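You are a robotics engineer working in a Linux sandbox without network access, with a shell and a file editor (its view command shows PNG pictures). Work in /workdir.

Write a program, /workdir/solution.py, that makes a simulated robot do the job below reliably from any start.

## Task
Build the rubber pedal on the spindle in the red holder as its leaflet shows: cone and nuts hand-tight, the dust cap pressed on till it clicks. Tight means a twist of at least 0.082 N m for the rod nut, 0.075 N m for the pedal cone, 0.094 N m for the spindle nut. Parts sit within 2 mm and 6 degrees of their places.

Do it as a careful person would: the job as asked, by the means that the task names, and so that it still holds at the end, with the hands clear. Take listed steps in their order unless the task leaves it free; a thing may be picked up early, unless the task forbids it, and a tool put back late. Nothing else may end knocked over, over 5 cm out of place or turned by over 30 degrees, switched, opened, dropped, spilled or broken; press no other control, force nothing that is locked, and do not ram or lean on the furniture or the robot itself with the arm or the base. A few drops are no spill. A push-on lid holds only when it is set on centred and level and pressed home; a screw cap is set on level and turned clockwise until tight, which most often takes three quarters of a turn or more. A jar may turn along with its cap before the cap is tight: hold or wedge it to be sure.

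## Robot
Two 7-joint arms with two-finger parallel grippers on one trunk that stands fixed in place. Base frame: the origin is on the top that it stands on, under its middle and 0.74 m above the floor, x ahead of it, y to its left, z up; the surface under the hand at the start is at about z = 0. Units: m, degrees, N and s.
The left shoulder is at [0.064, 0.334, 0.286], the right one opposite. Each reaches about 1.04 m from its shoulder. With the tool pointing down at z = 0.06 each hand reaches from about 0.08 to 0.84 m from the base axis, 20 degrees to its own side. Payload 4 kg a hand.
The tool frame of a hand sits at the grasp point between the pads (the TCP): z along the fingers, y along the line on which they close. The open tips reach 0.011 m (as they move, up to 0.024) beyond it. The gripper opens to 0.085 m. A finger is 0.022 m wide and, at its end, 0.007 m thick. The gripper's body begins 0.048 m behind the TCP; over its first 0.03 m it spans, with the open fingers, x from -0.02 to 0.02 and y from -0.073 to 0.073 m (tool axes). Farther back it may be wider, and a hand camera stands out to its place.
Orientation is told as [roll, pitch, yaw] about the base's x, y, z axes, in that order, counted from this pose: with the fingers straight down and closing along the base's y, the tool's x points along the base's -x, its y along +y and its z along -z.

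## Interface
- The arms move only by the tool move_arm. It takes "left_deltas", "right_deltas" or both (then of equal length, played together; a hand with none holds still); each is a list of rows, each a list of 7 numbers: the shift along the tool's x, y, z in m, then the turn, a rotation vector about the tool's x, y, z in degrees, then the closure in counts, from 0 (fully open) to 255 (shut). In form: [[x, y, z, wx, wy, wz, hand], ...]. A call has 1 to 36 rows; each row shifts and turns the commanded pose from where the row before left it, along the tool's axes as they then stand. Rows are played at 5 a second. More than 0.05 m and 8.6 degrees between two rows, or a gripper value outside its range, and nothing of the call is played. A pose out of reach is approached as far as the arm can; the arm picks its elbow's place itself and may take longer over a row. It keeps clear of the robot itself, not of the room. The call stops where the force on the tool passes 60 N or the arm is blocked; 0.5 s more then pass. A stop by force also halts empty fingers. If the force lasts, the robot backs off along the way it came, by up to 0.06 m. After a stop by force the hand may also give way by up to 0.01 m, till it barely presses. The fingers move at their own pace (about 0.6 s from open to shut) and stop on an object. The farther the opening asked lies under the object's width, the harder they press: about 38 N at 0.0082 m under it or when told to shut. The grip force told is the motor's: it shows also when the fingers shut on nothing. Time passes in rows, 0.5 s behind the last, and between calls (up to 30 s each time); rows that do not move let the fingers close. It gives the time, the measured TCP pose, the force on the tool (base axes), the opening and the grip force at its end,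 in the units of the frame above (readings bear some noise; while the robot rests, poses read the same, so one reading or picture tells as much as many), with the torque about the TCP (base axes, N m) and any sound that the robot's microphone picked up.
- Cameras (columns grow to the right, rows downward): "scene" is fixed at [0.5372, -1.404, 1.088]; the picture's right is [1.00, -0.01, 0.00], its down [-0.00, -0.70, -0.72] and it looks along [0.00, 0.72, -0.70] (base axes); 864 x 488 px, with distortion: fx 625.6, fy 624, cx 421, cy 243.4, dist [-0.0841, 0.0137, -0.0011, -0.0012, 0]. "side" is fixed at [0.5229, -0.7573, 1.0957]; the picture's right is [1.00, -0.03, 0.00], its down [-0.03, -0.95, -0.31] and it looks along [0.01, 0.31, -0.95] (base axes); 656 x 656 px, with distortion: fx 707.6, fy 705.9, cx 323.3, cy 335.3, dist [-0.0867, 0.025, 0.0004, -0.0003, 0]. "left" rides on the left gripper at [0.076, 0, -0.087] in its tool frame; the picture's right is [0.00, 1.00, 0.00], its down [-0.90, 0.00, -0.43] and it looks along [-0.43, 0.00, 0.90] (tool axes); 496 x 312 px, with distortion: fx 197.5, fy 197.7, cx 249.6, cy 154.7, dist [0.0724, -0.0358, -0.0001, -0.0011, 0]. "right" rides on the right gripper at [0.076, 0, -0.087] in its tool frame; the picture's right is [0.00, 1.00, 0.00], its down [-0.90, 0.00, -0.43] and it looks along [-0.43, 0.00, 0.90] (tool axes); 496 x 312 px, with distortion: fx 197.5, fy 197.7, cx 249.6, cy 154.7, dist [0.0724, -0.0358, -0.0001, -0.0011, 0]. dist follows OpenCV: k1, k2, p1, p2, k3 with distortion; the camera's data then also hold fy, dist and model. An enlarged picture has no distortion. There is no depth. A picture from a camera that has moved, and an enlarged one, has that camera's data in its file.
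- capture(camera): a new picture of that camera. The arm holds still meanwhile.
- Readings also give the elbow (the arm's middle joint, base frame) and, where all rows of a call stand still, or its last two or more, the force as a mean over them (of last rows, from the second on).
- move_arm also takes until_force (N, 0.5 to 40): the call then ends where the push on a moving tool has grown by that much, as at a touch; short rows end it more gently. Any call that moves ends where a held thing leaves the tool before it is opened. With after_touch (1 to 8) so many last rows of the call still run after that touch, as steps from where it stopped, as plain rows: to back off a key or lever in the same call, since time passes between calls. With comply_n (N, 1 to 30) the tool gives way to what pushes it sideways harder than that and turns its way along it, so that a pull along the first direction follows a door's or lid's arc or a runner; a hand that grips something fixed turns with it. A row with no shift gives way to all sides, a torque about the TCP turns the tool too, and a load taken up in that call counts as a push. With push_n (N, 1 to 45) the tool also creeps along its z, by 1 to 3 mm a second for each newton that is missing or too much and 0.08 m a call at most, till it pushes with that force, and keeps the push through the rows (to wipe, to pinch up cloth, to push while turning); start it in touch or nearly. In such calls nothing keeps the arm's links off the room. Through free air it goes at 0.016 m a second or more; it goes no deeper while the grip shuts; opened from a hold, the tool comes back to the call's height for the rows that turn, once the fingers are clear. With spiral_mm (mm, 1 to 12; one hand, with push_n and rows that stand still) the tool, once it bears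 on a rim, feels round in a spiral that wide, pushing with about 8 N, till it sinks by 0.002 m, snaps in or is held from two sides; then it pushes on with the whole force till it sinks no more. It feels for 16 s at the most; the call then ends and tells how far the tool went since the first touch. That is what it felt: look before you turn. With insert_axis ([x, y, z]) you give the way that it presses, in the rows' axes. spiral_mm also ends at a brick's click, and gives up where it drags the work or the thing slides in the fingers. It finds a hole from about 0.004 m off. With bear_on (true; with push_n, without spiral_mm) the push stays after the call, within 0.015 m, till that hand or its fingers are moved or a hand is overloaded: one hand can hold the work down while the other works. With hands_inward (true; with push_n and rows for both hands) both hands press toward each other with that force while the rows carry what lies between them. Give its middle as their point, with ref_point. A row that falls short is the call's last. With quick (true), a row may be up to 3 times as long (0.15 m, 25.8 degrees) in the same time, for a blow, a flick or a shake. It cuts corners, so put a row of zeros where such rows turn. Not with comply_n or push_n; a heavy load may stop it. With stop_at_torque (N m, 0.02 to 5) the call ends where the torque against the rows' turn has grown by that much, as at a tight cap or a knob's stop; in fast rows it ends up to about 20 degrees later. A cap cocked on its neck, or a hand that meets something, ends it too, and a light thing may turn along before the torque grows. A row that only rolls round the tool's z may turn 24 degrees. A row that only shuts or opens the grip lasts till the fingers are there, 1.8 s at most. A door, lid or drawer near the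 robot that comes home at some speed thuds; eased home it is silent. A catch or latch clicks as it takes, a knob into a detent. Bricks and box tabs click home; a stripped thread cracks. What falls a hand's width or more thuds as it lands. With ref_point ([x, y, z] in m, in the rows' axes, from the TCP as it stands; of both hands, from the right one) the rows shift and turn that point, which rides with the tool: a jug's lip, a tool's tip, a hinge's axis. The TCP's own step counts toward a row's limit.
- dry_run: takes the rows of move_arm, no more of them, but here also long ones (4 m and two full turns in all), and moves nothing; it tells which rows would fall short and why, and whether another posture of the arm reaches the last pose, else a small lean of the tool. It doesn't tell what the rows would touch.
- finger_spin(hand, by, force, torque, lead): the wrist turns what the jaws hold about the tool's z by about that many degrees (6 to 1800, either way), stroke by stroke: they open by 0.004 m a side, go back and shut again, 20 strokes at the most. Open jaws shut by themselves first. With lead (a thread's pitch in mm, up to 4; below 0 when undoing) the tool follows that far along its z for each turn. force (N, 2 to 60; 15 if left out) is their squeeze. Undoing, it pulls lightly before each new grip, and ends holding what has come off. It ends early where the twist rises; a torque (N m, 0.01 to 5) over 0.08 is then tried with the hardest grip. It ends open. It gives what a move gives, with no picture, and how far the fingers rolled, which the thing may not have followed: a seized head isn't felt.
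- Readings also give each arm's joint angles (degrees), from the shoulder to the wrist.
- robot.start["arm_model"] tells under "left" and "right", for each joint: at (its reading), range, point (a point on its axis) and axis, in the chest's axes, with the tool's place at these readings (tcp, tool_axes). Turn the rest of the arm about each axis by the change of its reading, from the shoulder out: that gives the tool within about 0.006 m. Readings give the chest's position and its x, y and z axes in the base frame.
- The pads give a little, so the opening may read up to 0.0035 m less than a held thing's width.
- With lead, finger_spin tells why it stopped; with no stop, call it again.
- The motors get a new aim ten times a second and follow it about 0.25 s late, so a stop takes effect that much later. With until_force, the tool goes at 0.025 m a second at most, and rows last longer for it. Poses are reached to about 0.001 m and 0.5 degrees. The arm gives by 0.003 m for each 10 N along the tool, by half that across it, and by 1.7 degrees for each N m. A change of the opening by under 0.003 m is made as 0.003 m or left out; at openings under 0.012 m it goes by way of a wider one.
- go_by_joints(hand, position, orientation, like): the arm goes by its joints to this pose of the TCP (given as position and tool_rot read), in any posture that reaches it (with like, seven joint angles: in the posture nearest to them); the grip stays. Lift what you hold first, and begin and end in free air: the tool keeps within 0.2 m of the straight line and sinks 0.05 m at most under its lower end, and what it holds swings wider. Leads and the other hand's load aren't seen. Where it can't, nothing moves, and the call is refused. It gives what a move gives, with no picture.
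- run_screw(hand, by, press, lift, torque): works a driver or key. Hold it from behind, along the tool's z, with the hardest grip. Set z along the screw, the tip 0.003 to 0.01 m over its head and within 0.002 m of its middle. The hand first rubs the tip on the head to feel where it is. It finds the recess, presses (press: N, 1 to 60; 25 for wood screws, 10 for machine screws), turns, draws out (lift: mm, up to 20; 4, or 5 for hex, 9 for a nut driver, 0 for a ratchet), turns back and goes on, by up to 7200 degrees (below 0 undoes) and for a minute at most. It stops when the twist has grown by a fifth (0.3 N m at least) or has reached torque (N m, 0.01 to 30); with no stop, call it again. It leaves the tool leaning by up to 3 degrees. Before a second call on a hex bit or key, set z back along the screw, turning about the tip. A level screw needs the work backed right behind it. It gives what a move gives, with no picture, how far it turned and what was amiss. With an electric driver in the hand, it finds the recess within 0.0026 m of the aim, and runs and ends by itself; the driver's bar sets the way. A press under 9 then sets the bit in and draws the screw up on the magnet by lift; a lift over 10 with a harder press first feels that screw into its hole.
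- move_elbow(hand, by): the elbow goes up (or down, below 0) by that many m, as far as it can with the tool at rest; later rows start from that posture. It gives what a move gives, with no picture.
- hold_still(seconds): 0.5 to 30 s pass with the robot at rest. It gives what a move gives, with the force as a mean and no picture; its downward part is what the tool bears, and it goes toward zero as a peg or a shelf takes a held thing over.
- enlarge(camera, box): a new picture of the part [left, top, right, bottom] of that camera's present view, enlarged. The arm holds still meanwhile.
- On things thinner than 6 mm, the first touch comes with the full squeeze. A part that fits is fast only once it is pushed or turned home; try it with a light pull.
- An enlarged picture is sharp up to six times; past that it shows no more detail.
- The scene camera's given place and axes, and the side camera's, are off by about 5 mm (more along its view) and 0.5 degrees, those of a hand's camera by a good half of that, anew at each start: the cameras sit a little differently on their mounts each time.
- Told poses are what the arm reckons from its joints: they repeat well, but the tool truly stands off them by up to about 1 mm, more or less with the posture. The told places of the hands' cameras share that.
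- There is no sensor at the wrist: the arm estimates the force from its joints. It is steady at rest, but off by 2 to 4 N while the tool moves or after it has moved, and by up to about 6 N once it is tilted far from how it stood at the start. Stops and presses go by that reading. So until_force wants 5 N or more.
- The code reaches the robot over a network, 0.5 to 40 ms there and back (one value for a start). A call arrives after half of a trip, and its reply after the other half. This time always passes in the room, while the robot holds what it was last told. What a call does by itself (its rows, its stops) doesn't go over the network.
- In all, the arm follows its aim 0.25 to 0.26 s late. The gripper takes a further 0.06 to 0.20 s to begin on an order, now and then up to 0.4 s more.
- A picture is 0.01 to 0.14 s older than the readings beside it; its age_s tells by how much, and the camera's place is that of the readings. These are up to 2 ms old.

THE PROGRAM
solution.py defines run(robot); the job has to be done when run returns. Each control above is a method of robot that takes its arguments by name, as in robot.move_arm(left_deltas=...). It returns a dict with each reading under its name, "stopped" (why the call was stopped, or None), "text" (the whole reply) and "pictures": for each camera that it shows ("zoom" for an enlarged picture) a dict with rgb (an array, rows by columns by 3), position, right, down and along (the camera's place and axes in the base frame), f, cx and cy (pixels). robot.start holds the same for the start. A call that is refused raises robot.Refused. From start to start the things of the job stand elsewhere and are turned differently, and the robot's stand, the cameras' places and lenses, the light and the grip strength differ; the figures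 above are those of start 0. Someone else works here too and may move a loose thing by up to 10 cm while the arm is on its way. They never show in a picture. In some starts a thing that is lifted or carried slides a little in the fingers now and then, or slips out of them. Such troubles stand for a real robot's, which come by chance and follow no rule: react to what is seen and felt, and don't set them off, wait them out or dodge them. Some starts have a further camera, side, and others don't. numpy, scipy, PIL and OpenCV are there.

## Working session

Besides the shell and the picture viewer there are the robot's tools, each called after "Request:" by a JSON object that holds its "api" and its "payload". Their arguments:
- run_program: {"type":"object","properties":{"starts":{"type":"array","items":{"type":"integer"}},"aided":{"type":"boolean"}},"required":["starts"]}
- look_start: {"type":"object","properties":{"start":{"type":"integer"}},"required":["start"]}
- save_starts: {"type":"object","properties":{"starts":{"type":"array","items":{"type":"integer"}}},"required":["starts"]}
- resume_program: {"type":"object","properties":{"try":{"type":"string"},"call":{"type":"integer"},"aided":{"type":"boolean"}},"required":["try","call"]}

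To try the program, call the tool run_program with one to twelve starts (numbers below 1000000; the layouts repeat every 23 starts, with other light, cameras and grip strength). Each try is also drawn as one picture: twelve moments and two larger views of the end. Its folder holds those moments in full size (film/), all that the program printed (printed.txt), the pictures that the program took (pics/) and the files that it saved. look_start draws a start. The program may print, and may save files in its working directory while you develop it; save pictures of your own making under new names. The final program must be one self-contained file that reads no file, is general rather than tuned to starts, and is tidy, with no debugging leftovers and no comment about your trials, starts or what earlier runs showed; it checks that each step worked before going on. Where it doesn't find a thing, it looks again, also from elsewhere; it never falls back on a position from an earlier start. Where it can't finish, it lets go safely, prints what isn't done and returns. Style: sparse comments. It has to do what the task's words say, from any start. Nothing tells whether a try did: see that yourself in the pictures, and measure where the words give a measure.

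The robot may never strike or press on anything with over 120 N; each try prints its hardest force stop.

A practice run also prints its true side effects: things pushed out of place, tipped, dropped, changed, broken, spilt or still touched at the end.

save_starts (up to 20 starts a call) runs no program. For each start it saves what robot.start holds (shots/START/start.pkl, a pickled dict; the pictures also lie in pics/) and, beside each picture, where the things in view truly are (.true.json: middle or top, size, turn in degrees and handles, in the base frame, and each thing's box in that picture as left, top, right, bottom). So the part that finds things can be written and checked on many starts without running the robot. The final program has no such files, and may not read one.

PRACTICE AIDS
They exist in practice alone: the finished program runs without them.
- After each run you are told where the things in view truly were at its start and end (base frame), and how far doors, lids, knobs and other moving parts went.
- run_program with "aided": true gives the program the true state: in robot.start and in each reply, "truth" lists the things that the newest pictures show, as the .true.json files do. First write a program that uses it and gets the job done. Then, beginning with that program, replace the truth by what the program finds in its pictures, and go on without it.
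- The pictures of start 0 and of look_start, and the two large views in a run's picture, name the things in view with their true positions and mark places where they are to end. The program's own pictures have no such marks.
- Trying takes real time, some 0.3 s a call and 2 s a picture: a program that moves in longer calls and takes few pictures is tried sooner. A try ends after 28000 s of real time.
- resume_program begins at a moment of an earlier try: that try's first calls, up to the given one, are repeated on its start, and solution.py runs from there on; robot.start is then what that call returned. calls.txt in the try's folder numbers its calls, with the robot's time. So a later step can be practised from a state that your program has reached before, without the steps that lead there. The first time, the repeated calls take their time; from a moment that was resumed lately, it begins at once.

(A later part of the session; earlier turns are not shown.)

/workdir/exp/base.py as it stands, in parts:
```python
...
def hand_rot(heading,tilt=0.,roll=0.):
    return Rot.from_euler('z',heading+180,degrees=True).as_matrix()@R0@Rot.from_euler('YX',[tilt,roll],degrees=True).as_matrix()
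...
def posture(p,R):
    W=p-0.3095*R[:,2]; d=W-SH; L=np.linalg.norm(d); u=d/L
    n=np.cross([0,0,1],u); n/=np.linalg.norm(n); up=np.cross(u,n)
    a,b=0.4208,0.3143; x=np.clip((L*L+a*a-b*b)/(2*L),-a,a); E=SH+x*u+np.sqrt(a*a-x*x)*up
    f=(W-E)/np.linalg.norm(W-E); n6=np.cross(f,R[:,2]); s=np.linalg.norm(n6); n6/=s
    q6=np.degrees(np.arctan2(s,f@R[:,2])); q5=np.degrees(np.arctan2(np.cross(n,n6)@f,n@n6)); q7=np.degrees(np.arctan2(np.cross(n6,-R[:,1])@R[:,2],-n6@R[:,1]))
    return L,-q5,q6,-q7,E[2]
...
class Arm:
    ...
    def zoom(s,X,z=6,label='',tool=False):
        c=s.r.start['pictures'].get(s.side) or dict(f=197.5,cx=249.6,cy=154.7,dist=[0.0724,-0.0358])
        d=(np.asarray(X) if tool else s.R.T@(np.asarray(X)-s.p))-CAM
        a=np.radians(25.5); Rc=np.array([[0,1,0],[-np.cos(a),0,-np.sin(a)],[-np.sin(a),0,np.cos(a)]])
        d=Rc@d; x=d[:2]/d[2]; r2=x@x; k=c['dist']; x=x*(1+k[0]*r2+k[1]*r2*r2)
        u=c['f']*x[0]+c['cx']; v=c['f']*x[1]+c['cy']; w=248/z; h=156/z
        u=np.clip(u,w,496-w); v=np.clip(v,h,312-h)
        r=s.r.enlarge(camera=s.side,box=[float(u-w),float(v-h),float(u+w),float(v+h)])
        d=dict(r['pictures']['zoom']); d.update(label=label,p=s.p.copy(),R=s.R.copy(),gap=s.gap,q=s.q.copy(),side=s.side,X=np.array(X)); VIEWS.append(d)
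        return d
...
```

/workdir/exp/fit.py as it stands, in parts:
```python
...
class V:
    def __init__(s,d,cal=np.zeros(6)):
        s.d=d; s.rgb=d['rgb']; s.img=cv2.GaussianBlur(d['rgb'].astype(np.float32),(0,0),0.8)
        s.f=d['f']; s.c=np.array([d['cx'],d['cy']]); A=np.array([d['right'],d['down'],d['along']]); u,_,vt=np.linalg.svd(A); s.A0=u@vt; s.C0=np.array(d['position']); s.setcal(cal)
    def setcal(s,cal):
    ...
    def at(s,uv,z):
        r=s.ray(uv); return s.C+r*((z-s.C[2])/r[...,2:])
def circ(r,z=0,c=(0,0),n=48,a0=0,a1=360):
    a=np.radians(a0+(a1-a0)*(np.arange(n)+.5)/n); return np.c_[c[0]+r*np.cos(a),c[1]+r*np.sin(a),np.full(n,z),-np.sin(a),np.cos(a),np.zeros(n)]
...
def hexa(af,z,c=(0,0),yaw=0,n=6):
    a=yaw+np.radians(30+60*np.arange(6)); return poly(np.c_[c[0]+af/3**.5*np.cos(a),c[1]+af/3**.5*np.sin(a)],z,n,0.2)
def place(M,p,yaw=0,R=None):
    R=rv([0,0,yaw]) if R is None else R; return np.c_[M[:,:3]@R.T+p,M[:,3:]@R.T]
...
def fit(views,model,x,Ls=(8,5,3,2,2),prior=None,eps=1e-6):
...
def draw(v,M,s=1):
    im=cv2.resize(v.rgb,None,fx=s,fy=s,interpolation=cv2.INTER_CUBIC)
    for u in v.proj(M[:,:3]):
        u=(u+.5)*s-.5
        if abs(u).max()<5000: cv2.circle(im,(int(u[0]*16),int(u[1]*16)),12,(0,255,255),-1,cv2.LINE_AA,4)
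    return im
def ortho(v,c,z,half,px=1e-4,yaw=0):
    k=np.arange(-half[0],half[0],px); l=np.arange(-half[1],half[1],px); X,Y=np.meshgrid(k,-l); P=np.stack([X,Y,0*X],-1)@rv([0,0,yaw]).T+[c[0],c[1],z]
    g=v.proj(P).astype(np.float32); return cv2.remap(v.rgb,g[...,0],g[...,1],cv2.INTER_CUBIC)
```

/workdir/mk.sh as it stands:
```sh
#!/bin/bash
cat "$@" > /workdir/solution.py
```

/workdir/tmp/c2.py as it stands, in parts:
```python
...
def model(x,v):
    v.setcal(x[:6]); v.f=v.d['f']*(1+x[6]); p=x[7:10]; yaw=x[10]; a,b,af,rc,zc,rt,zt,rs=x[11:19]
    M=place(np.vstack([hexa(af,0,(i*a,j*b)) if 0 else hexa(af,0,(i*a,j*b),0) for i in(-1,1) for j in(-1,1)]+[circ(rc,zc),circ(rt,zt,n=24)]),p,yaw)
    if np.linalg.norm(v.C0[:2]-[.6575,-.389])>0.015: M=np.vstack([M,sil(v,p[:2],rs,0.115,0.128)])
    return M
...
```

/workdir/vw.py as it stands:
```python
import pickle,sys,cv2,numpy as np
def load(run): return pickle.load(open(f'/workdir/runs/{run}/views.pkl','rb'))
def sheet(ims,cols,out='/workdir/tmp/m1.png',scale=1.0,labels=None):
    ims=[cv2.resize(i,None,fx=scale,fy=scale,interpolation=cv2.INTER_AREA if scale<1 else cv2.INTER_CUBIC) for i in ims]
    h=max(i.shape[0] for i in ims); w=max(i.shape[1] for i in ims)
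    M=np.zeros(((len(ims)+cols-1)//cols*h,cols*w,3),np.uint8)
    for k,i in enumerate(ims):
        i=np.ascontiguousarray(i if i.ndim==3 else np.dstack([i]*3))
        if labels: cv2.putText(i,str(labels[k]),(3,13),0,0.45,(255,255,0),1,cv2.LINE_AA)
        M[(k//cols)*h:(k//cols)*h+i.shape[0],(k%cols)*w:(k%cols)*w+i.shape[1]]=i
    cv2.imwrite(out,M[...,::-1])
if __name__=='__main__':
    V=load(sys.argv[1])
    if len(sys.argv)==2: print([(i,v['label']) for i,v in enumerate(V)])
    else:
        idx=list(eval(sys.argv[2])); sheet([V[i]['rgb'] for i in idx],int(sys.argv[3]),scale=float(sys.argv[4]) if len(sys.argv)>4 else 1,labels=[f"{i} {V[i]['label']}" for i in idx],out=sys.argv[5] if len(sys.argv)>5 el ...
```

View /workdir/tmp/m1.png

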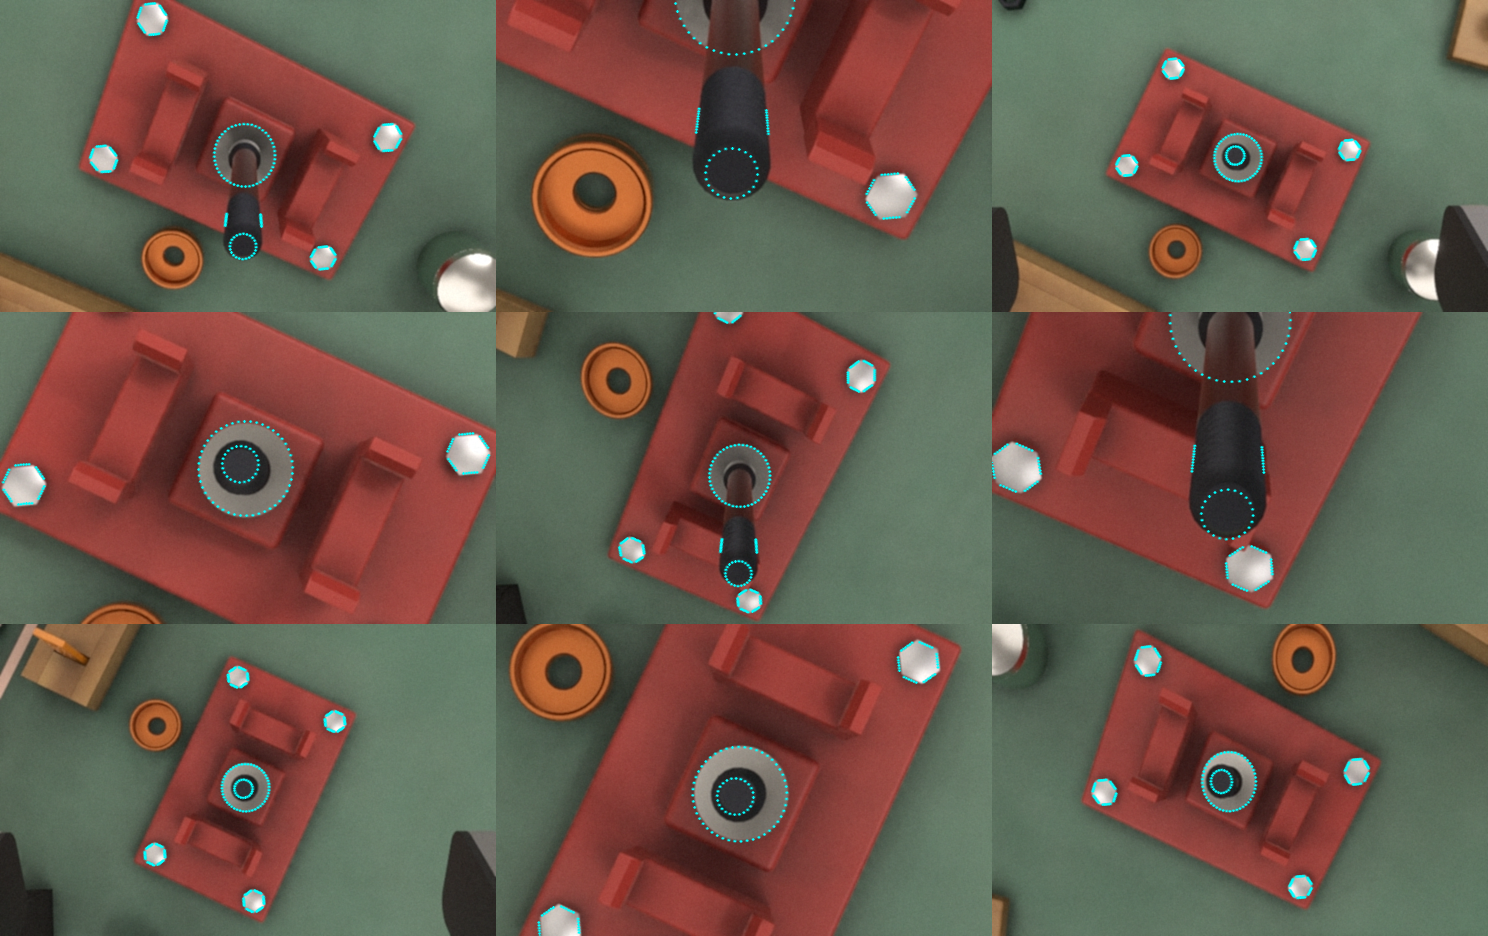

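```bash
cd /workdir; cat > tmp/c3.py <<'E'
import sys; sys.path[:0]=['/workdir','/workdir/exp']
from fit import *; from vw import *
D=load('006_start0'); cal=np.r_[np.array([2.64,0.91,1.8])/1e3,np.radians([0.409,-0.004,0.236])]
vs=[V(d,cal) for d in D[:67]]
ims=[];lab=[]
def rings(name,idx,p,rs,zs=None):
    n=len(rs); zs=zs or [0]*n
    m=lambda x,v: place(np.vstack([circ(x[3+i],x[3+n+i]) for i in range(n)]),x[:3])
    x,q=fit([vs[i] for i in idx],m,np.r_[p,np.array(rs)/1e3,np.array(zs)/1e3],(10,7,4,3,2,2,2),prior=[1]*(3+n)+[1e-7]+[1e-3]*(n-1))
    print(name,x[:3],'r',x[3:3+n]*1e3,'dz',x[3+n:]*1e3,q)
    for i in idx[:2]: ims.append(draw(vs[i],m(x,0))); lab.append(name)
    return x
rings('seal',[23,24,26],[.404,-.333,.023],[12,6],[0,-1])
rings('race',[25,27],[.438,-.358,.0215],[10.5,6])
rings('washer',[55,57],[.506,-.407,.021],[9,4.5])
rings('barrel',[31,33],[.567,-.233,.066],[8.5,5.8,4.6],[0,0,-1.2])
rings('cup',[49,51],[.703,-.356,.011],[12.5,11.3,4.6],[0,0,-7])
rings('cone',[62,63],[.836,-.632,.0135],[9.3,4.2])
P=vs[64].at([165,130],.027); print(P)
rings('cap',[64,66],P,[14])
def nut(x,v): return place(np.vstack([hexa(x[4],0),circ(x[5],0,n=24)]),x[:3],x[3])
for idx,p,yaw in (([58,60],[.488,-.534,.008],63),([46,47,48,61],[.842,-.503,.008],98)):
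    x,q=fit([vs[i] for i in idx],nut,[*p,np.radians(yaw),.012,.0033],(10,7,4,3,2,2)); print('nut',x[:3],np.degrees(x[3]),x[4:]*1e3,q); ims.append(draw(vs[idx[0]],nut(x,0))); lab.append('nut')
sheet(ims,4,labels=lab,scale=0.8)
o=[ortho(vs[34],[.587,-.174],.066,(.02,.02),5e-5,np.radians(4)),ortho(vs[37],[.635,-.262],.066,(.02,.02),5e-5,np.radians(73))]
o=[np.clip(i*2.5,0,255).astype(np.uint8) for i in o]
o+=[ortho(vs[46],[.863,-.455],.015,(.05,.03),1.25e-4,np.radians(-45)),ortho(vs[28],[.521,-.26],.003,(.05,.03),1.25e-4,np.radians(-55))]
sheet(o,2,'/workdir/tmp/m2.png')
E
python3 tmp/c3.py
```

```text
seal [ 0.404  -0.334   0.0228] r [11.9219  6.0832] dz [-0.     -0.4175] [(0.99, 0.18), (0.27, 1.01), (0.97, 0.1)]
race [ 0.4383 -0.3582  0.0211] r [10.2535  6.4888] dz [-0.      0.1977] [(0.69, 0.13), (0.4, 0.96)]
washer [ 0.5065 -0.4072  0.0197] r [8.675  4.7398] dz [-0.     0.477] [(1.0, 0.06), (0.35, 1.06)]
barrel [ 0.5669 -0.2334  0.0653] r [8.3054 5.7284 4.4717] dz [-0.      0.2483 -1.2031] [(0.83, 0.31), (0.86, 0.19)]
cup [ 0.7028 -0.3565  0.0124] r [12.5723 11.6437  4.8217] dz [ 0.     -0.0775 -7.446 ] [(1.0, 0.06), (0.3, 1.05)]
cone [ 0.8362 -0.632   0.0126] r [9.4086 4.6046] dz [ 0.     -0.4155] [(0.81, 0.12), (0.32, 1.06)]
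[ 0.5903 -0.3096  0.027 ]
cap [ 0.5896 -0.3097  0.0302] r [13.5813] dz [0.] [(1.0, 0.11), (0.27, 0.93)]
nut [ 0.4884 -0.5348  0.0085] 63.37257560077226 [11.5034  3.4397] [(0.73, 0.38), (0.75, 0.32)]
nut [ 0.8417 -0.5036  0.0071] 98.52357804669087 [11.7499  3.333 ] [(0.65, 0.5), (0.53, 0.78), (1.0, 0.16), (0.72, 0.54)]
```

View /workdir/tmp/m1.png

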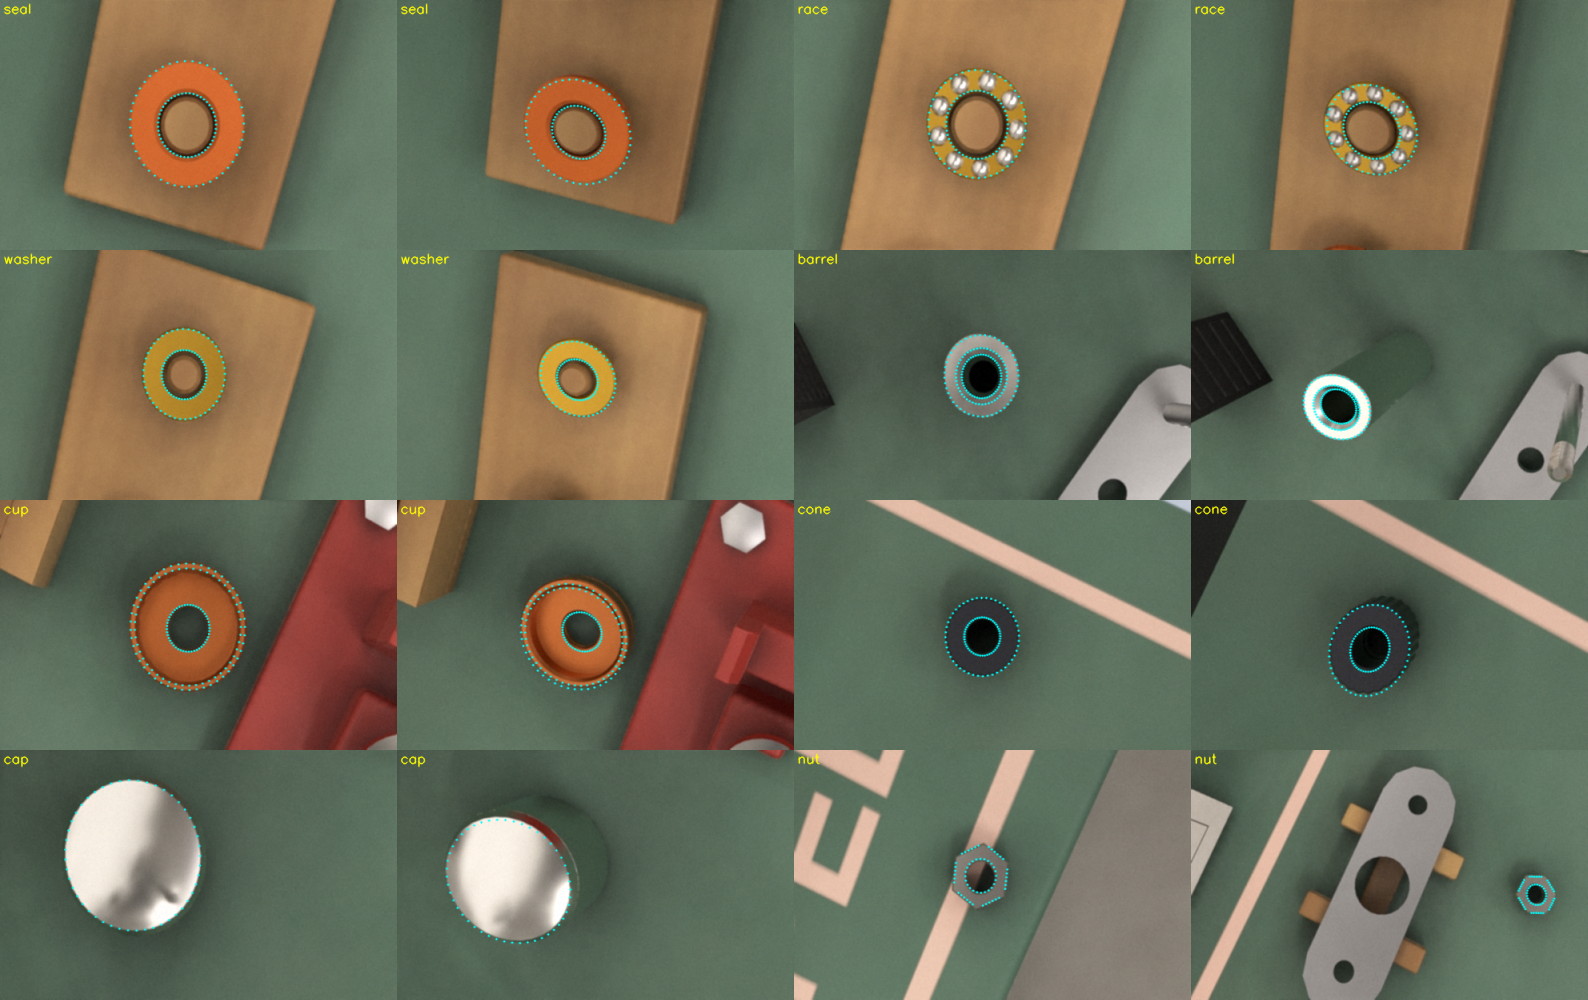

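View /workdir/tmp/m2.png

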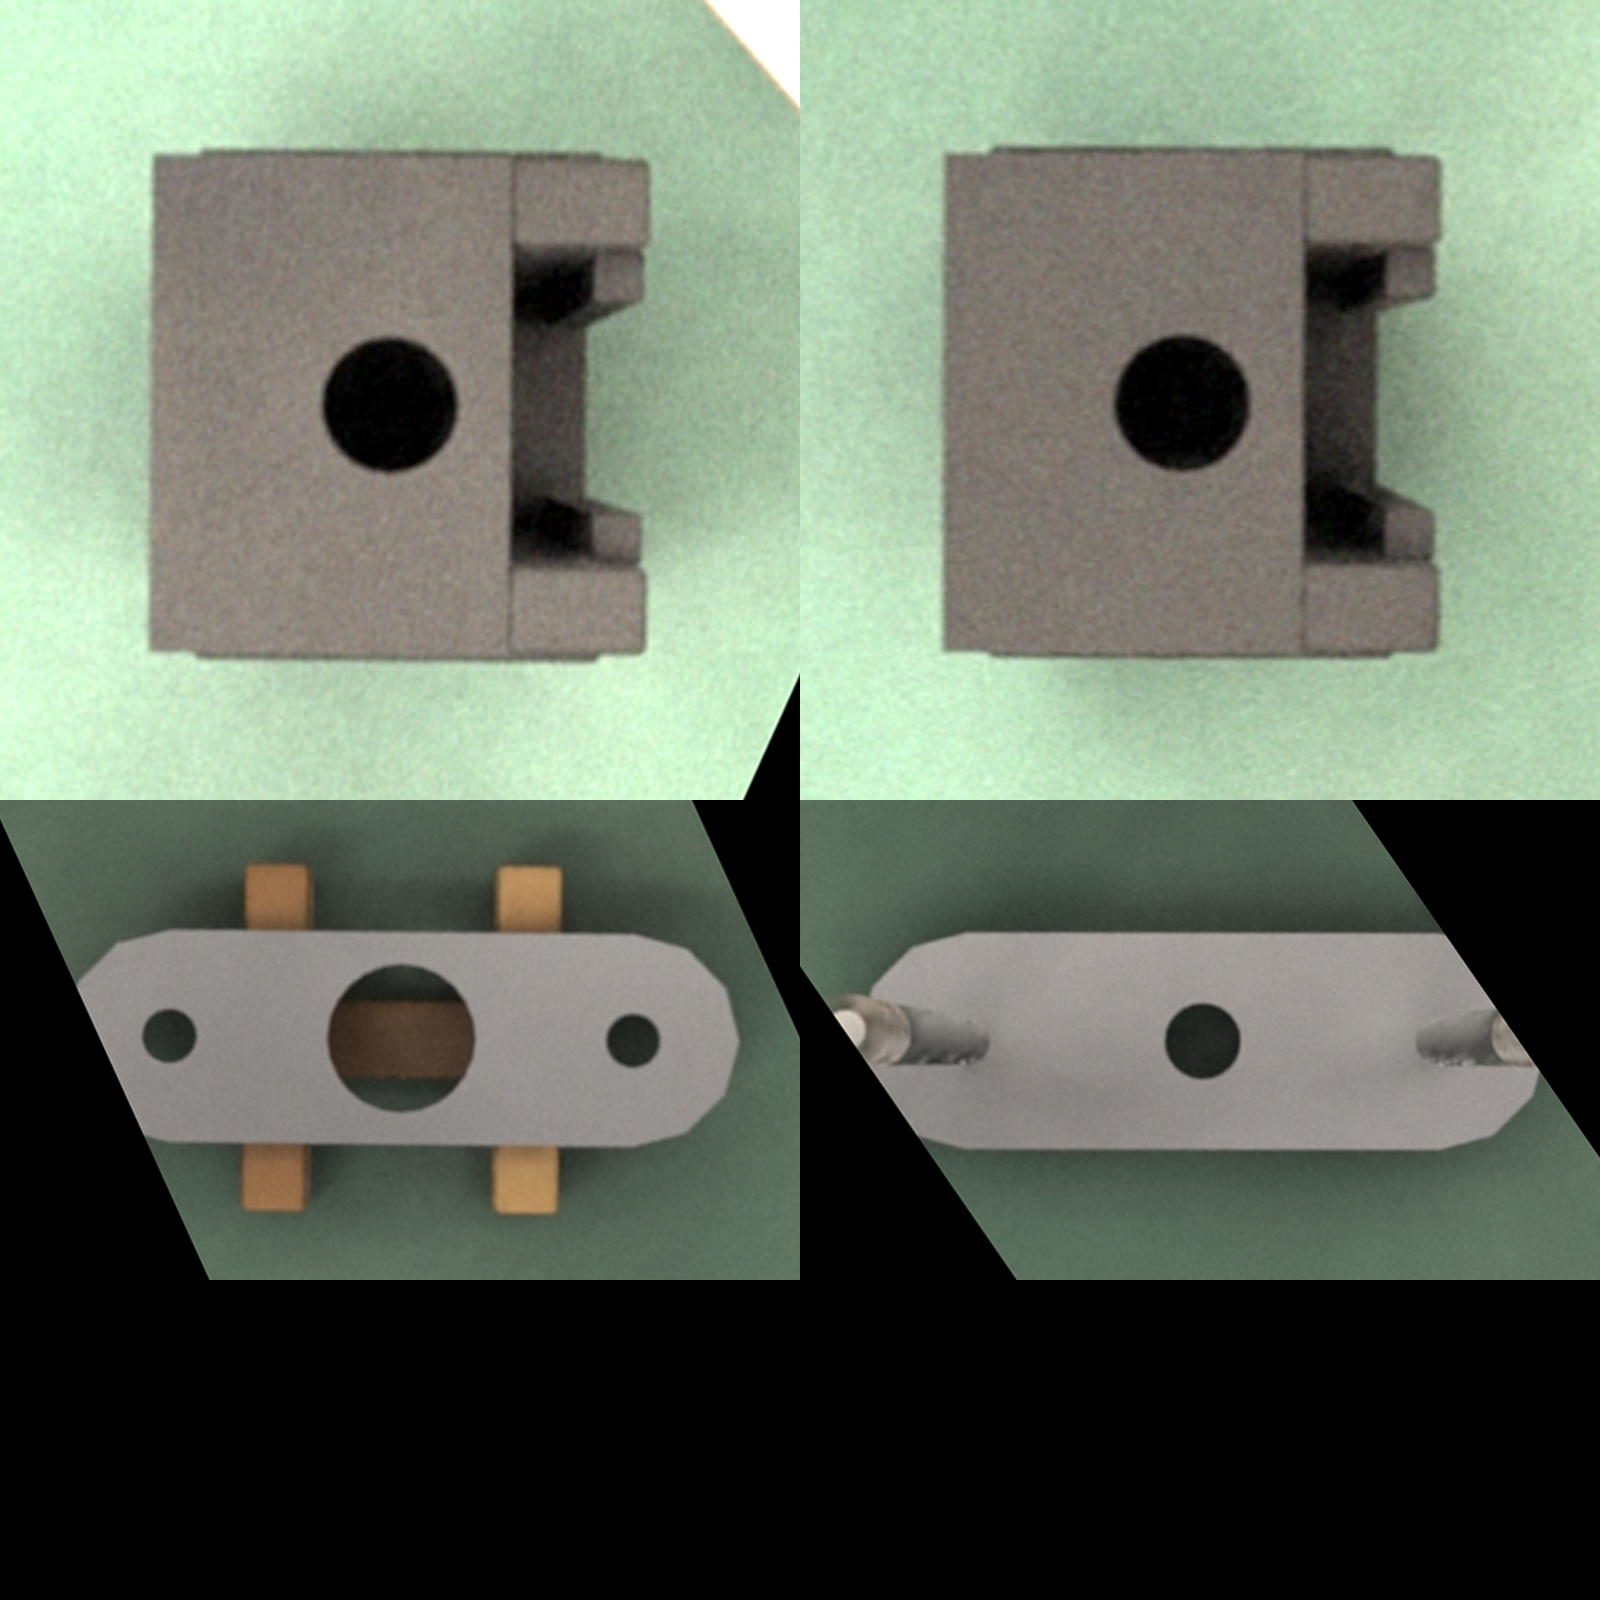

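```bash
cd /workdir
python3 - <<'E'
import sys,json; sys.path.insert(0,'/workdir/exp')
from base import *
for i in range(20):
    th={}
    for c in ['scene','side','left','right']:
        for t in json.load(open(f'/workdir/shots/{i}/pics/000_{c}.true.json'))['things']: th[(t['name'],tuple(t['centre']))]=t
    s=f'{i}: '
    for t in th.values():
        X=np.array(t['centre']); az=np.degrees(np.arctan2(X[1]-SH[1],X[0]-SH[0])); d=np.hypot(*(X-SH)[:2])
        fixed_=t['name'] in('outer plate','pedal reflector')
        X[2]=t['foot_top_z'][1]-0.005
        for tilt in range(0,80,5):
            R=hand_rot(t['yaw'] if fixed_ else az,tilt)
            if posture(X-0.02*R[:,2],R)[0]<0.728: break
        if tilt or t['name']=='outer plate': s+=f"{t['name'].split()[-1]} d{d:.2f} "+(f"off{t['yaw']-az:.0f} " if fixed_ else '')+f"T{tilt}; "
    print(s)
E
```

```text
0: plate d0.81 off-36 T20; nut d0.80 T15; cone d0.83 T20; 
1: reflector d0.72 off-35 T5; reflector d0.76 off-33 T10; plate d0.87 off-44 T45; nut d0.73 T5; 
2: reflector d0.72 off-69 T5; plate d0.86 off-52 T75; cup d0.95 T45; 
3: reflector d0.76 off-43 T10; plate d0.86 off-29 T30; 
4: plate d0.81 off7 T20; nut d0.94 T40; cone d0.75 T5; 
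5: reflector d0.75 off-36 T10; plate d0.81 off-37 T20; 
6: reflector d0.76 off-29 T10; plate d0.86 off-33 T35; cup d0.80 T15; 
7: reflector d0.75 off0 T5; plate d0.89 off-49 T75; cup d0.88 T30; nut d0.73 T5; 
8: reflector d0.72 off-61 T5; reflector d0.75 off-57 T10; plate d0.84 off-6 T25; nut d0.92 T40; 
9: plate d0.84 off-36 T30; nut d0.91 T35; nut d0.77 T10; 
10: plate d0.86 off-15 T25; cone d0.91 T35; 
11: reflector d0.76 off-78 T75; reflector d0.77 off-74 T75; plate d0.76 off-6 T10; 
12: reflector d0.75 off-40 T10; reflector d0.79 off-37 T20; plate d0.67 off-43 T0; 
13: plate d0.78 off-22 T15; cup d0.83 T20; cone d0.75 T5; 
14: reflector d0.72 off-40 T5; reflector d0.76 off-38 T10; plate d0.88 off-7 T30; nut d0.85 T25; 
15: reflector d0.74 off-7 T5; reflector d0.79 off-6 T15; plate d0.80 off-41 T20; 
16: reflector d0.75 off-42 T10; plate d0.76 off-54 T15; 
17: reflector d0.76 off-33 T10; plate d0.76 off-20 T10; nut d0.81 T15; cone d0.88 T30; 
18: reflector d0.73 off-10 T5; plate d0.82 off-29 T20; nut d0.82 T20; 
19: reflector d0.74 off-5 T5; plate d0.84 off-45 T35; nut d0.77 T10; 
```

```bash
cd /workdir; cat > src/a_motion.py <<'E'
"""Builds the rubber pedal on the spindle in the red holder, in the order of its leaflet.

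Lengths are in mm and angles in degrees. The right hand does the work and finds everything with its own camera.
A hand's attitude is (heading, tilt, roll): the heading points to the camera's side, the tilt leans the fingers that way.
"""
import itertools

import cv2
import numpy as np
from scipy.spatial.transform import Rotation

UP = np.array([0., 0., 1.])
FLIP = np.diag([1., -1., -1.])
UPPER_ARM, FOREARM, WRIST_TO_TCP = 420.8, 314.3, 309.5


class Trouble(Exception):
    """A step went wrong in a way that another try may mend."""


def vec(*values):
    return np.array(values, float)


def wrap(angle, period=360.):
    return (angle + period / 2) % period - period / 2


def turn(rotvec):
    return Rotation.from_rotvec(rotvec, degrees=True).as_matrix()


def about_z(angle):
    return turn([0, 0, angle])


def toward(angle):
    return about_z(angle)[:, 0]


def bearing(v):
    return np.degrees(np.arctan2(v[1], v[0]))


def angle_of(R):
    return np.degrees(Rotation.from_matrix(R).magnitude())


def attitude(angles):
    return Rotation.from_euler('ZYX', np.asarray(angles, float) * [1, -1, 1], degrees=True).as_matrix() @ FLIP


def angles_of(R):
    return Rotation.from_matrix(R @ FLIP).as_euler('ZYX', degrees=True) * [1, -1, 1]


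def tip_reach(gap):
    """How far the fingertips stand beyond the TCP at this opening."""
    return np.sqrt(57.5 ** 2 - (gap / 2 - 5.65) ** 2) - 33


def closure(gap):
    return int(round(np.interp(gap, [0, 11.2, 25.3, 52, 85.3], [252, 220, 180, 100, 0])))


class Pose:
    def __init__(self, p, R=np.eye(3)):
        self.p, self.R = np.array(p, float), R

    def __call__(self, points):
        return np.asarray(points, float) @ self.R.T + self.p

    def __matmul__(self, other):
        return Pose(self(other.p), self.R @ other.R)

    def inverse(self):
        return Pose(-self.R.T @ self.p, self.R.T)

    def moved(self, shift):
        return Pose(self.p + shift, self.R)

    @property
    def yaw(self):
        return bearing(self.R[:, 0])

    @property
    def lean(self):
        return np.degrees(np.arccos(np.clip(self.R[2, 2], -1, 1)))


class Hand:
    def __init__(self, robot, side):
        self.robot, self.side, self.count = robot, side, 0
        self.shoulder = 1000 * (vec(*robot.start['chest position']) + robot.start['arm_model'][side]['point'][1])
        self.read(robot.start)
        self.sync()

    def read(self, reply):
        def get(name):
            return np.array(reply[f'{self.side}_{name}'], float)
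        R = Rotation.from_euler('xyz', get('tool_rot'), degrees=True).as_matrix() @ np.diag([-1., 1., -1.])
        self.pose = Pose(1000 * get('position'), R)
        self.joints, self.force, self.elbow = get('joint angles'), get('ft_force'), 1000 * get('elbow')
        self.gap, self.squeeze = 1000 * float(get('finger_gap')), float(get('grasp_force'))
        return reply

    def sync(self):
        """Takes the measured pose for the commanded one."""
        self.aim, self.angles = self.pose.p.copy(), angles_of(self.pose.R)
        q = self.joints
        near = bearing(self.aim - self.shoulder) + q[6] + q[4] * np.cos(np.radians(q[5]))
        self.angles[0] = near + wrap(self.angles[0] - near)

    def unwound(self, pose):
        angles = angles_of(pose.R)
        ahead = bearing(pose.p - self.shoulder)
        angles[0] = ahead + wrap(angles[0] - ahead)
        return angles

    def posture(self, pose):
        """Wrist distance, wrist bend, wrist roll and elbow place with the elbow up."""
        z = pose.R[:, 2]
        wrist = pose.p - WRIST_TO_TCP * z
        span = np.linalg.norm(wrist - self.shoulder)
        out = (wrist - self.shoulder) / span
        side = np.cross(UP, out)
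        along = min((span ** 2 + UPPER_ARM ** 2 - FOREARM ** 2) / (2 * span), UPPER_ARM)
        elbow = self.shoulder + along * out + np.sqrt(UPPER_ARM ** 2 - along ** 2) * np.cross(out, side) / np.linalg.norm(side)
        forearm = (wrist - elbow) / np.linalg.norm(wrist - elbow)
        hinge = np.cross(forearm, z)
        bend = np.degrees(np.arctan2(np.linalg.norm(hinge), forearm @ z))
        roll = np.degrees(np.arctan2(np.cross(hinge, pose.R[:, 1]) @ z, -hinge @ pose.R[:, 1]))
        return span, bend, roll, elbow

    def reaches(self, pose, spare=0.):
        span, bend, roll, _ = self.posture(pose)
        return 265 + spare < span < 729 - spare and 12 + spare / 2 < bend < 112 and abs(roll) < 168 - spare / 2

    def rows(self, p, angles, step):
        shift, swing = p - self.aim, angles - self.angles
        n = int(max(1, np.ceil(np.linalg.norm(shift) / step), np.ceil(np.linalg.norm(swing) / 7.5)))
        rows, R = [], attitude(self.angles)
        for i in range(1, n + 1):
            after = attitude(self.angles + swing * i / n)
            spin = Rotation.from_matrix(R.T @ after).as_rotvec(degrees=True)
            rows.append([*(R.T @ shift / n / 1000).tolist(), *spin.tolist(), self.count])
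            R = after
        self.aim, self.angles = np.array(p, float), np.array(angles, float)
        return rows

    def rest(self, n):
        return [[0, 0, 0, 0, 0, 0, self.count]] * n

    def play(self, rows, **options):
        """Plays the rows; returns why they were stopped, if they were."""
        for i in range(0, len(rows), 36):
            self.reply = self.read(self.robot.move_arm(**{f'{self.side}_deltas': rows[i:i + 36]}, **options))
            if self.reply['stopped']:
                self.sync()
                return self.reply['stopped']
        return None

    def off_aim(self):
        return np.linalg.norm(self.pose.p - self.aim) > 2.5 or angle_of(self.pose.R.T @ attitude(self.angles)) > 0.9

    def move(self, *poses, step=35.):
        """Goes through the poses in free air."""
        for _ in range(3):
            rows = [row for pose in poses for row in self.rows(pose.p, self.unwound(pose), step)]
            stopped = self.play(rows + self.rest(1))
            if stopped:
                raise Trouble(f'a move was stopped: {stopped}')
            if not self.off_aim():
                return
            self.sync()
            self.raise_elbow(5)
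            poses = poses[-1:]
        raise Trouble('a pose is out of reach')

    def raise_elbow(self, sag=25.):
        if self.posture(self.pose)[3][2] - self.elbow[2] > sag:
            self.read(self.robot.move_elbow(hand=self.side, by=0.3))

    def grip(self, gap):
        self.count = closure(gap) if gap > 0 else 255
        self.play(self.rest(1))
E
cat > src/b_vision.py <<'E'


# Cameras and edge models. A model is an array of rows: a point on an edge, then the edge's direction.

def circle(radius, z, centre=(0, 0), n=40):
    a = 2 * np.pi * (np.arange(n) + 0.5) / n
    c, s = np.cos(a), np.sin(a)
    return np.c_[centre[0] + radius * c, centre[1] + radius * s, np.full(n, float(z)), -s, c, np.zeros(n)]


def line(a, b, n=8, margin=0.12):
    a, b = vec(*a), vec(*b)
    return np.c_[a + (b - a) * np.linspace(margin, 1 - margin, n)[:, None], np.tile((b - a) / np.linalg.norm(b - a), (n, 1))]


def polygon(corners, z, spacing=1.5):
    sides = zip(corners, np.roll(corners, -1, 0))
    return np.vstack([line([*a, z], [*b, z], int(np.clip(np.linalg.norm(np.subtract(a, b)) / spacing, 2, 16)))
                      for a, b in sides])


def hexagon(flats, z, centre=(0, 0)):
    return polygon([centre + flats / 3 ** 0.5 * toward(a)[:2] for a in range(30, 390, 60)], z, 1.1)


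def oblong(x, y, z, spacing=1.5):
    return polygon([(-x, -y), (x, -y), (x, y), (-x, y)], z, spacing)


def flanks(eye, radius, low, high, centre=(0, 0), n=10):
    """The two outlines of an upright cylinder as seen from eye."""
    away = eye[:2] - centre
    spread = np.degrees(np.arccos(min(1., radius / (np.linalg.norm(away) + 1e-9))))
    if spread < 65:
        return np.zeros((0, 6))
    feet = [centre + radius * toward(bearing(away) + s * spread)[:2] for s in (-1, 1)]
    return np.vstack([line([*f, low], [*f, high], n) for f in feet])


def placed(model, pose):
    return np.c_[pose(model[:, :3]), model[:, 3:] @ pose.R.T]


def sample(image, uv):
    flat = np.asarray(uv, np.float32).reshape(-1, uv.shape[-2], 2)
    out = cv2.remap(image, flat[..., 0], flat[..., 1], cv2.INTER_LINEAR, borderMode=cv2.BORDER_REPLICATE)
    return out.reshape(uv.shape[:-1] + image.shape[2:])


def edge_field(image, floor):
    """Edge directions as doubled angles, with a length near 1 wherever the contrast is well over floor."""
    gx, gy = (cv2.Sobel(image, cv2.CV_32F, *d, scale=1 / 8) for d in ((1, 0), (0, 1)))
    xx, yy, xy = (gx * gx).sum(2), (gy * gy).sum(2), (gx * gy).sum(2)
    return np.dstack([xx - yy, 2 * xy]) / (xx + yy + floor ** 2)[..., None]


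class View:
    """An undistorted picture with its camera's pose (x right, y down, z along)."""

    def __init__(self, picture, tool, correction):
        self.rgb, self.f, self.centre = picture['rgb'], picture['f'], vec(picture['cx'], picture['cy'])
        self.image = cv2.GaussianBlur(self.rgb.astype(np.float32), (0, 0), 0.8)
        self.size = vec(*self.rgb.shape[1::-1])
        u, _, vt = np.linalg.svd(np.c_[picture['right'], picture['down'], picture['along']])
        self.told, self.tool = Pose(1000 * vec(*picture['position']), u @ vt), tool
        self.camera = self.told @ correction

    def project(self, points):
        d = (points - self.camera.p) @ self.camera.R
        return d[..., :2] / np.maximum(d[..., 2:], 1.) * self.f + self.centre

    def on_level(self, uv, z):
        x = (np.asarray(uv, float) - self.centre) / self.f
        ray = np.concatenate([x, np.ones_like(x[..., :1])], -1) @ self.camera.R.T
        return self.camera.p + ray * (z - self.camera.p[2]) / np.minimum(ray[..., 2:], -1e-3)

    def inside(self, uv, border=3):
        return np.all((uv > border) & (uv < self.size - 1 - border), -1)

    def colours(self, points):
        return sample(self.image, self.project(points))

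    def trace(self, model):
        uv = self.project(model[..., :3])
        along = self.project(model[..., :3] + 0.1 * model[..., 3:]) - uv
        return uv, along / (np.linalg.norm(along, axis=-1, keepdims=True) + 1e-9)

    def edges(self, model, reach):
        """The picture's edge next to each model point, the normals, and weights by contrast."""
        uv, along = self.trace(model)
        normal = along[:, ::-1] * [1, -1]
        k = np.arange(-reach - 1.5, reach + 1.6, 0.5)
        across = uv[:, None] + normal[:, None] * k[:, None]
        profile = sum(sample(self.image, across + s * along[:, None]) for s in (-1.5, 0, 1.5)) / 3
        slope, k = np.linalg.norm(profile[:, 4:] - profile[:, :-4], axis=2) / 2, k[2:-2]
        peak = (slope[:, 1:-1] >= slope[:, 2:]) & (slope[:, 1:-1] > slope[:, :-2])
        merit = peak * np.sqrt(slope[:, 1:-1]) * np.exp(-0.75 * (k[1:-1] / reach) ** 2)
        i, j = np.arange(len(uv)), merit.argmax(1) + 1
        a, b, c = slope[i, j - 1], slope[i, j], slope[i, j + 1]
        offset = k[j] + 0.5 * np.clip(0.5 * (a - c) / np.minimum(a - 2 * b + c, -1e-6), -1, 1)
        weight = peak.any(1) * np.clip((b - 2) / 5, 0, 1) * self.inside(uv)
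        return uv + normal * offset[:, None], normal, weight

    def agreement(self, models, blur=1.):
        """How well each of a stack of models lies on edges of the picture, 1 at best."""
        field = edge_field(cv2.GaussianBlur(self.image, (0, 0), blur), 3. / (1 + blur / 2))
        uv, along = self.trace(models)
        doubled = np.stack([along[..., 1] ** 2 - along[..., 0] ** 2, -2 * along[..., 0] * along[..., 1]], -1)
        return ((sample(field, uv) * doubled).sum(-1) * self.inside(uv)).mean(-1)

    def top_down(self, centre, z, half, pixel):
        """The picture redrawn on the level z: the image, its mask and the place of each pixel."""
        x, y = np.meshgrid(*(np.arange(-h, h + pixel / 2, pixel) for h in half))
        places = np.dstack([x + centre[0], y + centre[1], np.full_like(x, z)])
        uv = self.project(places)
        shrink = pixel * self.f / np.linalg.norm(self.camera.p - [*centre[:2], z])
        image = cv2.GaussianBlur(self.image, (0, 0), shrink / 2) if shrink > 1.3 else self.image
        return sample(image, uv), self.inside(uv, 1), places

    def match(self, model, centre, z, half, pixel, yaws):
        """Scores a flat model at every place on the level z; returns the scores, their yaws and the places."""
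        size = np.linalg.norm(model[:, :2], axis=1).max()
        image, mask, places = self.top_down(centre, z, np.add(half, size + pixel), pixel)
        field = edge_field(cv2.GaussianBlur(image, (0, 0), 0.6), 2.5) * mask[..., None]
        n = int(np.ceil(size / pixel))
        scores = []
        for yaw in yaws:
            m = placed(model, Pose([0, 0, 0], about_z(yaw)))
            stencil = np.zeros((2 * n + 1, 2 * n + 1, 2), np.float32)
            cell = np.round(m[:, :2] / pixel).astype(int) + n
            np.add.at(stencil, (cell[:, 1], cell[:, 0]), np.c_[m[:, 4] ** 2 - m[:, 3] ** 2, -2 * m[:, 3] * m[:, 4]])
            scores.append(cv2.matchTemplate(field.astype(np.float32), stencil, cv2.TM_CCORR) / len(m))
        return np.max(scores, 0), np.array(yaws)[np.argmax(scores, 0)], places[n:-n, n:-n]


def fit_edges(views, models_at, spread, reaches=(6, 4, 2.5, 2)):
    """Finds the x, zero to start with and of the given spread, that lays models_at(x) on the views' edges.

    Returns x and the share of model points that lie on an edge.
    """
    spread = np.asarray(spread, float)
    x = np.zeros(len(spread))

    def misses(at, found):
        return np.concatenate([((v.project(m[:, :3]) - f[0]) * f[1]).sum(1) for v, m, f in zip(views, models_at(at), found)])

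    for reach in reaches:
        found = [v.edges(m, reach) for v, m in zip(views, models_at(x))]
        contrast = np.concatenate([f[2] for f in found])
        r = misses(x, found)
        J = np.stack([(misses(x + 1e-3 * d, found) - r) / 1e-3 for d in np.eye(len(x))], 1)
        dx = np.zeros(len(x))
        for i in range(8):
            scale = max(reach * 0.7 ** i, 0.35 * reach)
            w = 0.3 * contrast / (1 + ((r + J @ dx) / scale) ** 2) ** 2
            dx = -np.linalg.solve(J.T @ (J * w[:, None]) + np.diag(spread ** -2.), J.T @ (w * r) + x / spread ** 2)
        x = x + dx
    return x, float(np.mean((contrast > 0.25) & (np.abs(misses(x, found)) < 1.2)))


def fit_pose(views, outline, start, spread, pivot=(0, 0, 0), reaches=(6, 4, 2.5, 2), axes=np.eye(3)):
    """Refines a pose. outline(eye) gives the model; spread limits the shifts along and turns about the axes."""
    models = [outline(start.inverse()(v.camera.p)) for v in views]
    centre = start(pivot)

    def pose_at(x):
        R = turn(axes @ x[3:])
        return Pose(centre + axes @ x[:3] + R @ (start.p - centre), R @ start.R)

    x, share = fit_edges(views, lambda at: [placed(m, pose_at(at)) for m in models], np.maximum(spread, 1e-3), reaches)
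    return pose_at(x), share


class Camera:
    """The camera on a hand."""

    def __init__(self, hand):
        self.hand, self.lens = hand, hand.robot.start['pictures'][hand.side]
        self.correction = Pose([0, 0, 0])
        self.told = hand.pose.inverse() @ View(self.lens, hand.pose, self.correction).told

    @property
    def mount(self):
        return self.told @ self.correction

    def pixel(self, tool, points):
        d = (tool @ self.mount).inverse()(points)
        x = d[..., :2] / np.maximum(d[..., 2:], 1.)
        r2 = np.minimum((x * x).sum(-1, keepdims=True), 2.)
        k = self.lens['dist']
        return x * (1 + k[0] * r2 + k[1] * r2 ** 2) * self.lens['f'] + [self.lens['cx'], self.lens['cy']]

    def look(self, points, margin=0., zoom=6.):
        """An enlarged picture that holds the points with a margin round them."""
        points = np.atleast_2d(points)
        size = vec(*self.lens['rgb'].shape[1::-1])
        uv = self.pixel(self.hand.pose, points)
        extra = margin * self.lens['f'] / np.linalg.norm(self.hand.pose(self.mount.p) - points.mean(0))
        half = size / 2 * np.clip(((np.ptp(uv, axis=0) + 2 * extra) / size).max(), 1 / zoom, 1)
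        middle = np.clip((uv.min(0) + uv.max(0)) / 2, half, size - half)
        reply = self.hand.robot.enlarge(camera=self.hand.side, box=[*(middle - half).tolist(), *(middle + half).tolist()])
        return View(reply['pictures']['zoom'], self.hand.pose, self.correction)

    def tool_for(self, eye, angles):
        R = attitude(angles)
        return Pose(eye - R @ self.mount.p, R)
E
cat > exp/dev.py <<'E'


import pickle, time, sys
np.set_printoptions(suppress=True,precision=2,linewidth=200)
VIEWS=[]; LABEL=['']
_look=Camera.look
def _dev_look(self,*a,**k):
    v=_look(self,*a,**k); v.label=LABEL[0]; v.gap=self.hand.gap; v.q=self.hand.joints
    VIEWS.append(dict(rgb=v.rgb,f=v.f,cx=v.centre[0],cy=v.centre[1],position=v.told.p/1000,right=v.told.R[:,0],down=v.told.R[:,1],along=v.told.R[:,2],label=v.label,gap=v.gap,q=v.q,p=v.tool.p,R=v.tool.R,cp=self.correction.p,cR=self.correction.R))
    v.n=len(VIEWS)-1
    return v
Camera.look=_dev_look
def dump(**k):
    pickle.dump(VIEWS,open('views.pkl','wb')); pickle.dump(k,open('extra.pkl','wb'))
E
cat > exp/e4.py <<'E'
HOLDER=np.vstack([hexagon(9.85,0,(i*49,j*27)) for i in(-1,1) for j in(-1,1)])
def run(robot):
    A=Hand(robot,'right'); L=Hand(robot,'left'); cam=Camera(A)
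    out=(L.pose.p-L.shoulder)*[1,1,0]; p=L.shoulder*[1,1,0]+200*out/np.linalg.norm(out)+[0,0,500]
    L.play(L.rows(p,L.angles,40))
    A.move(cam.tool_for(vec(560,-420,480),[-10,15,0])); A.raise_elbow()
    LABEL[0]='wide'; v=cam.look(A.pose([0,0,300]),1000)
    im,mask,pl=v.top_down([650,-350],8,(350,350),2.)
    red=(mask&(im[...,0]>1.5*im[...,1])&(im[...,1]<1.35*im[...,2])&(im[...,0]>50)).astype(np.uint8)
    red=cv2.morphologyEx(red,cv2.MORPH_CLOSE,np.ones((5,5)))
    n,l,st,ce=cv2.connectedComponentsWithStats(red); best=[]
    for k in range(1,n):
        if 4000<st[k,4]*4<14000:
            c=pl[l==k].mean(0); LABEL[0]='cand'; w=cam.look(c,90)
            s,y,P=w.match(HOLDER,c,11,(25,25),0.8,range(-90,90,2)); i=np.unravel_index(s.argmax(),s.shape); best.append((s[i],P[i],y[i]))
    print([(round(b[0],2),b[1],b[2]) for b in best]); _,H,yaw=max(best,key=lambda b:b[0]); H=H*[1,1,0]
    LABEL[0]='finger'
    for sy in (-1,1): cam.look(A.pose([[11,sy*46,11],[11,sy*46,-27]]),4)
    A.grip(30); A.grip(30); cam.look(A.pose([[11,19,24],[11,-19,-14]]),4); A.grip(85.3)
    base=Pose(H,about_z(yaw)); corners=base([[i*57,j*35,10] for i in(-1,1) for j in(-1,1)])
    LABEL[0]='cal'
    for hd,tilt,back,z in ((-110,0,30,260),(-100,30,0,300),(-50,0,60,260),(-10,30,-40,300),(0,0,0,290),(50,0,50,260),(70,25,0,320),(100,0,30,290)):
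        t=cam.tool_for(H+toward(hd)*back+[0,0,z],[hd,tilt,0])
        if not A.reaches(t): print('skip',hd); continue
        A.move(t); A.raise_elbow(); cam.look(corners,4); cam.look(H+[0,0,138],10)
    LABEL[0]='survey'
    for u,w in ((-280,-60),(-130,-70),(40,-80),(230,-60)):
        eye=base([u,w,400])
        for tilt in (15,25,35,45):
            t=cam.tool_for(eye,[25 if u<100 else 5,tilt,0])
            if A.reaches(t,5): break
        else: print('skip',u); continue
        A.move(t); A.raise_elbow()
        LABEL[0]='swide'; cam.look(A.pose([0,0,300]),1000); LABEL[0]='survey'
        for du in (-70,70):
            for dv in (-150,0,150): cam.look(base([u+du,dv,0]),0,3)
    dump(truth=robot.start['truth'],H=H,yaw=yaw)
E
./mk.sh src/a_motion.py src/b_vision.py exp/dev.py exp/e4.py
```

```text
(no output)
```

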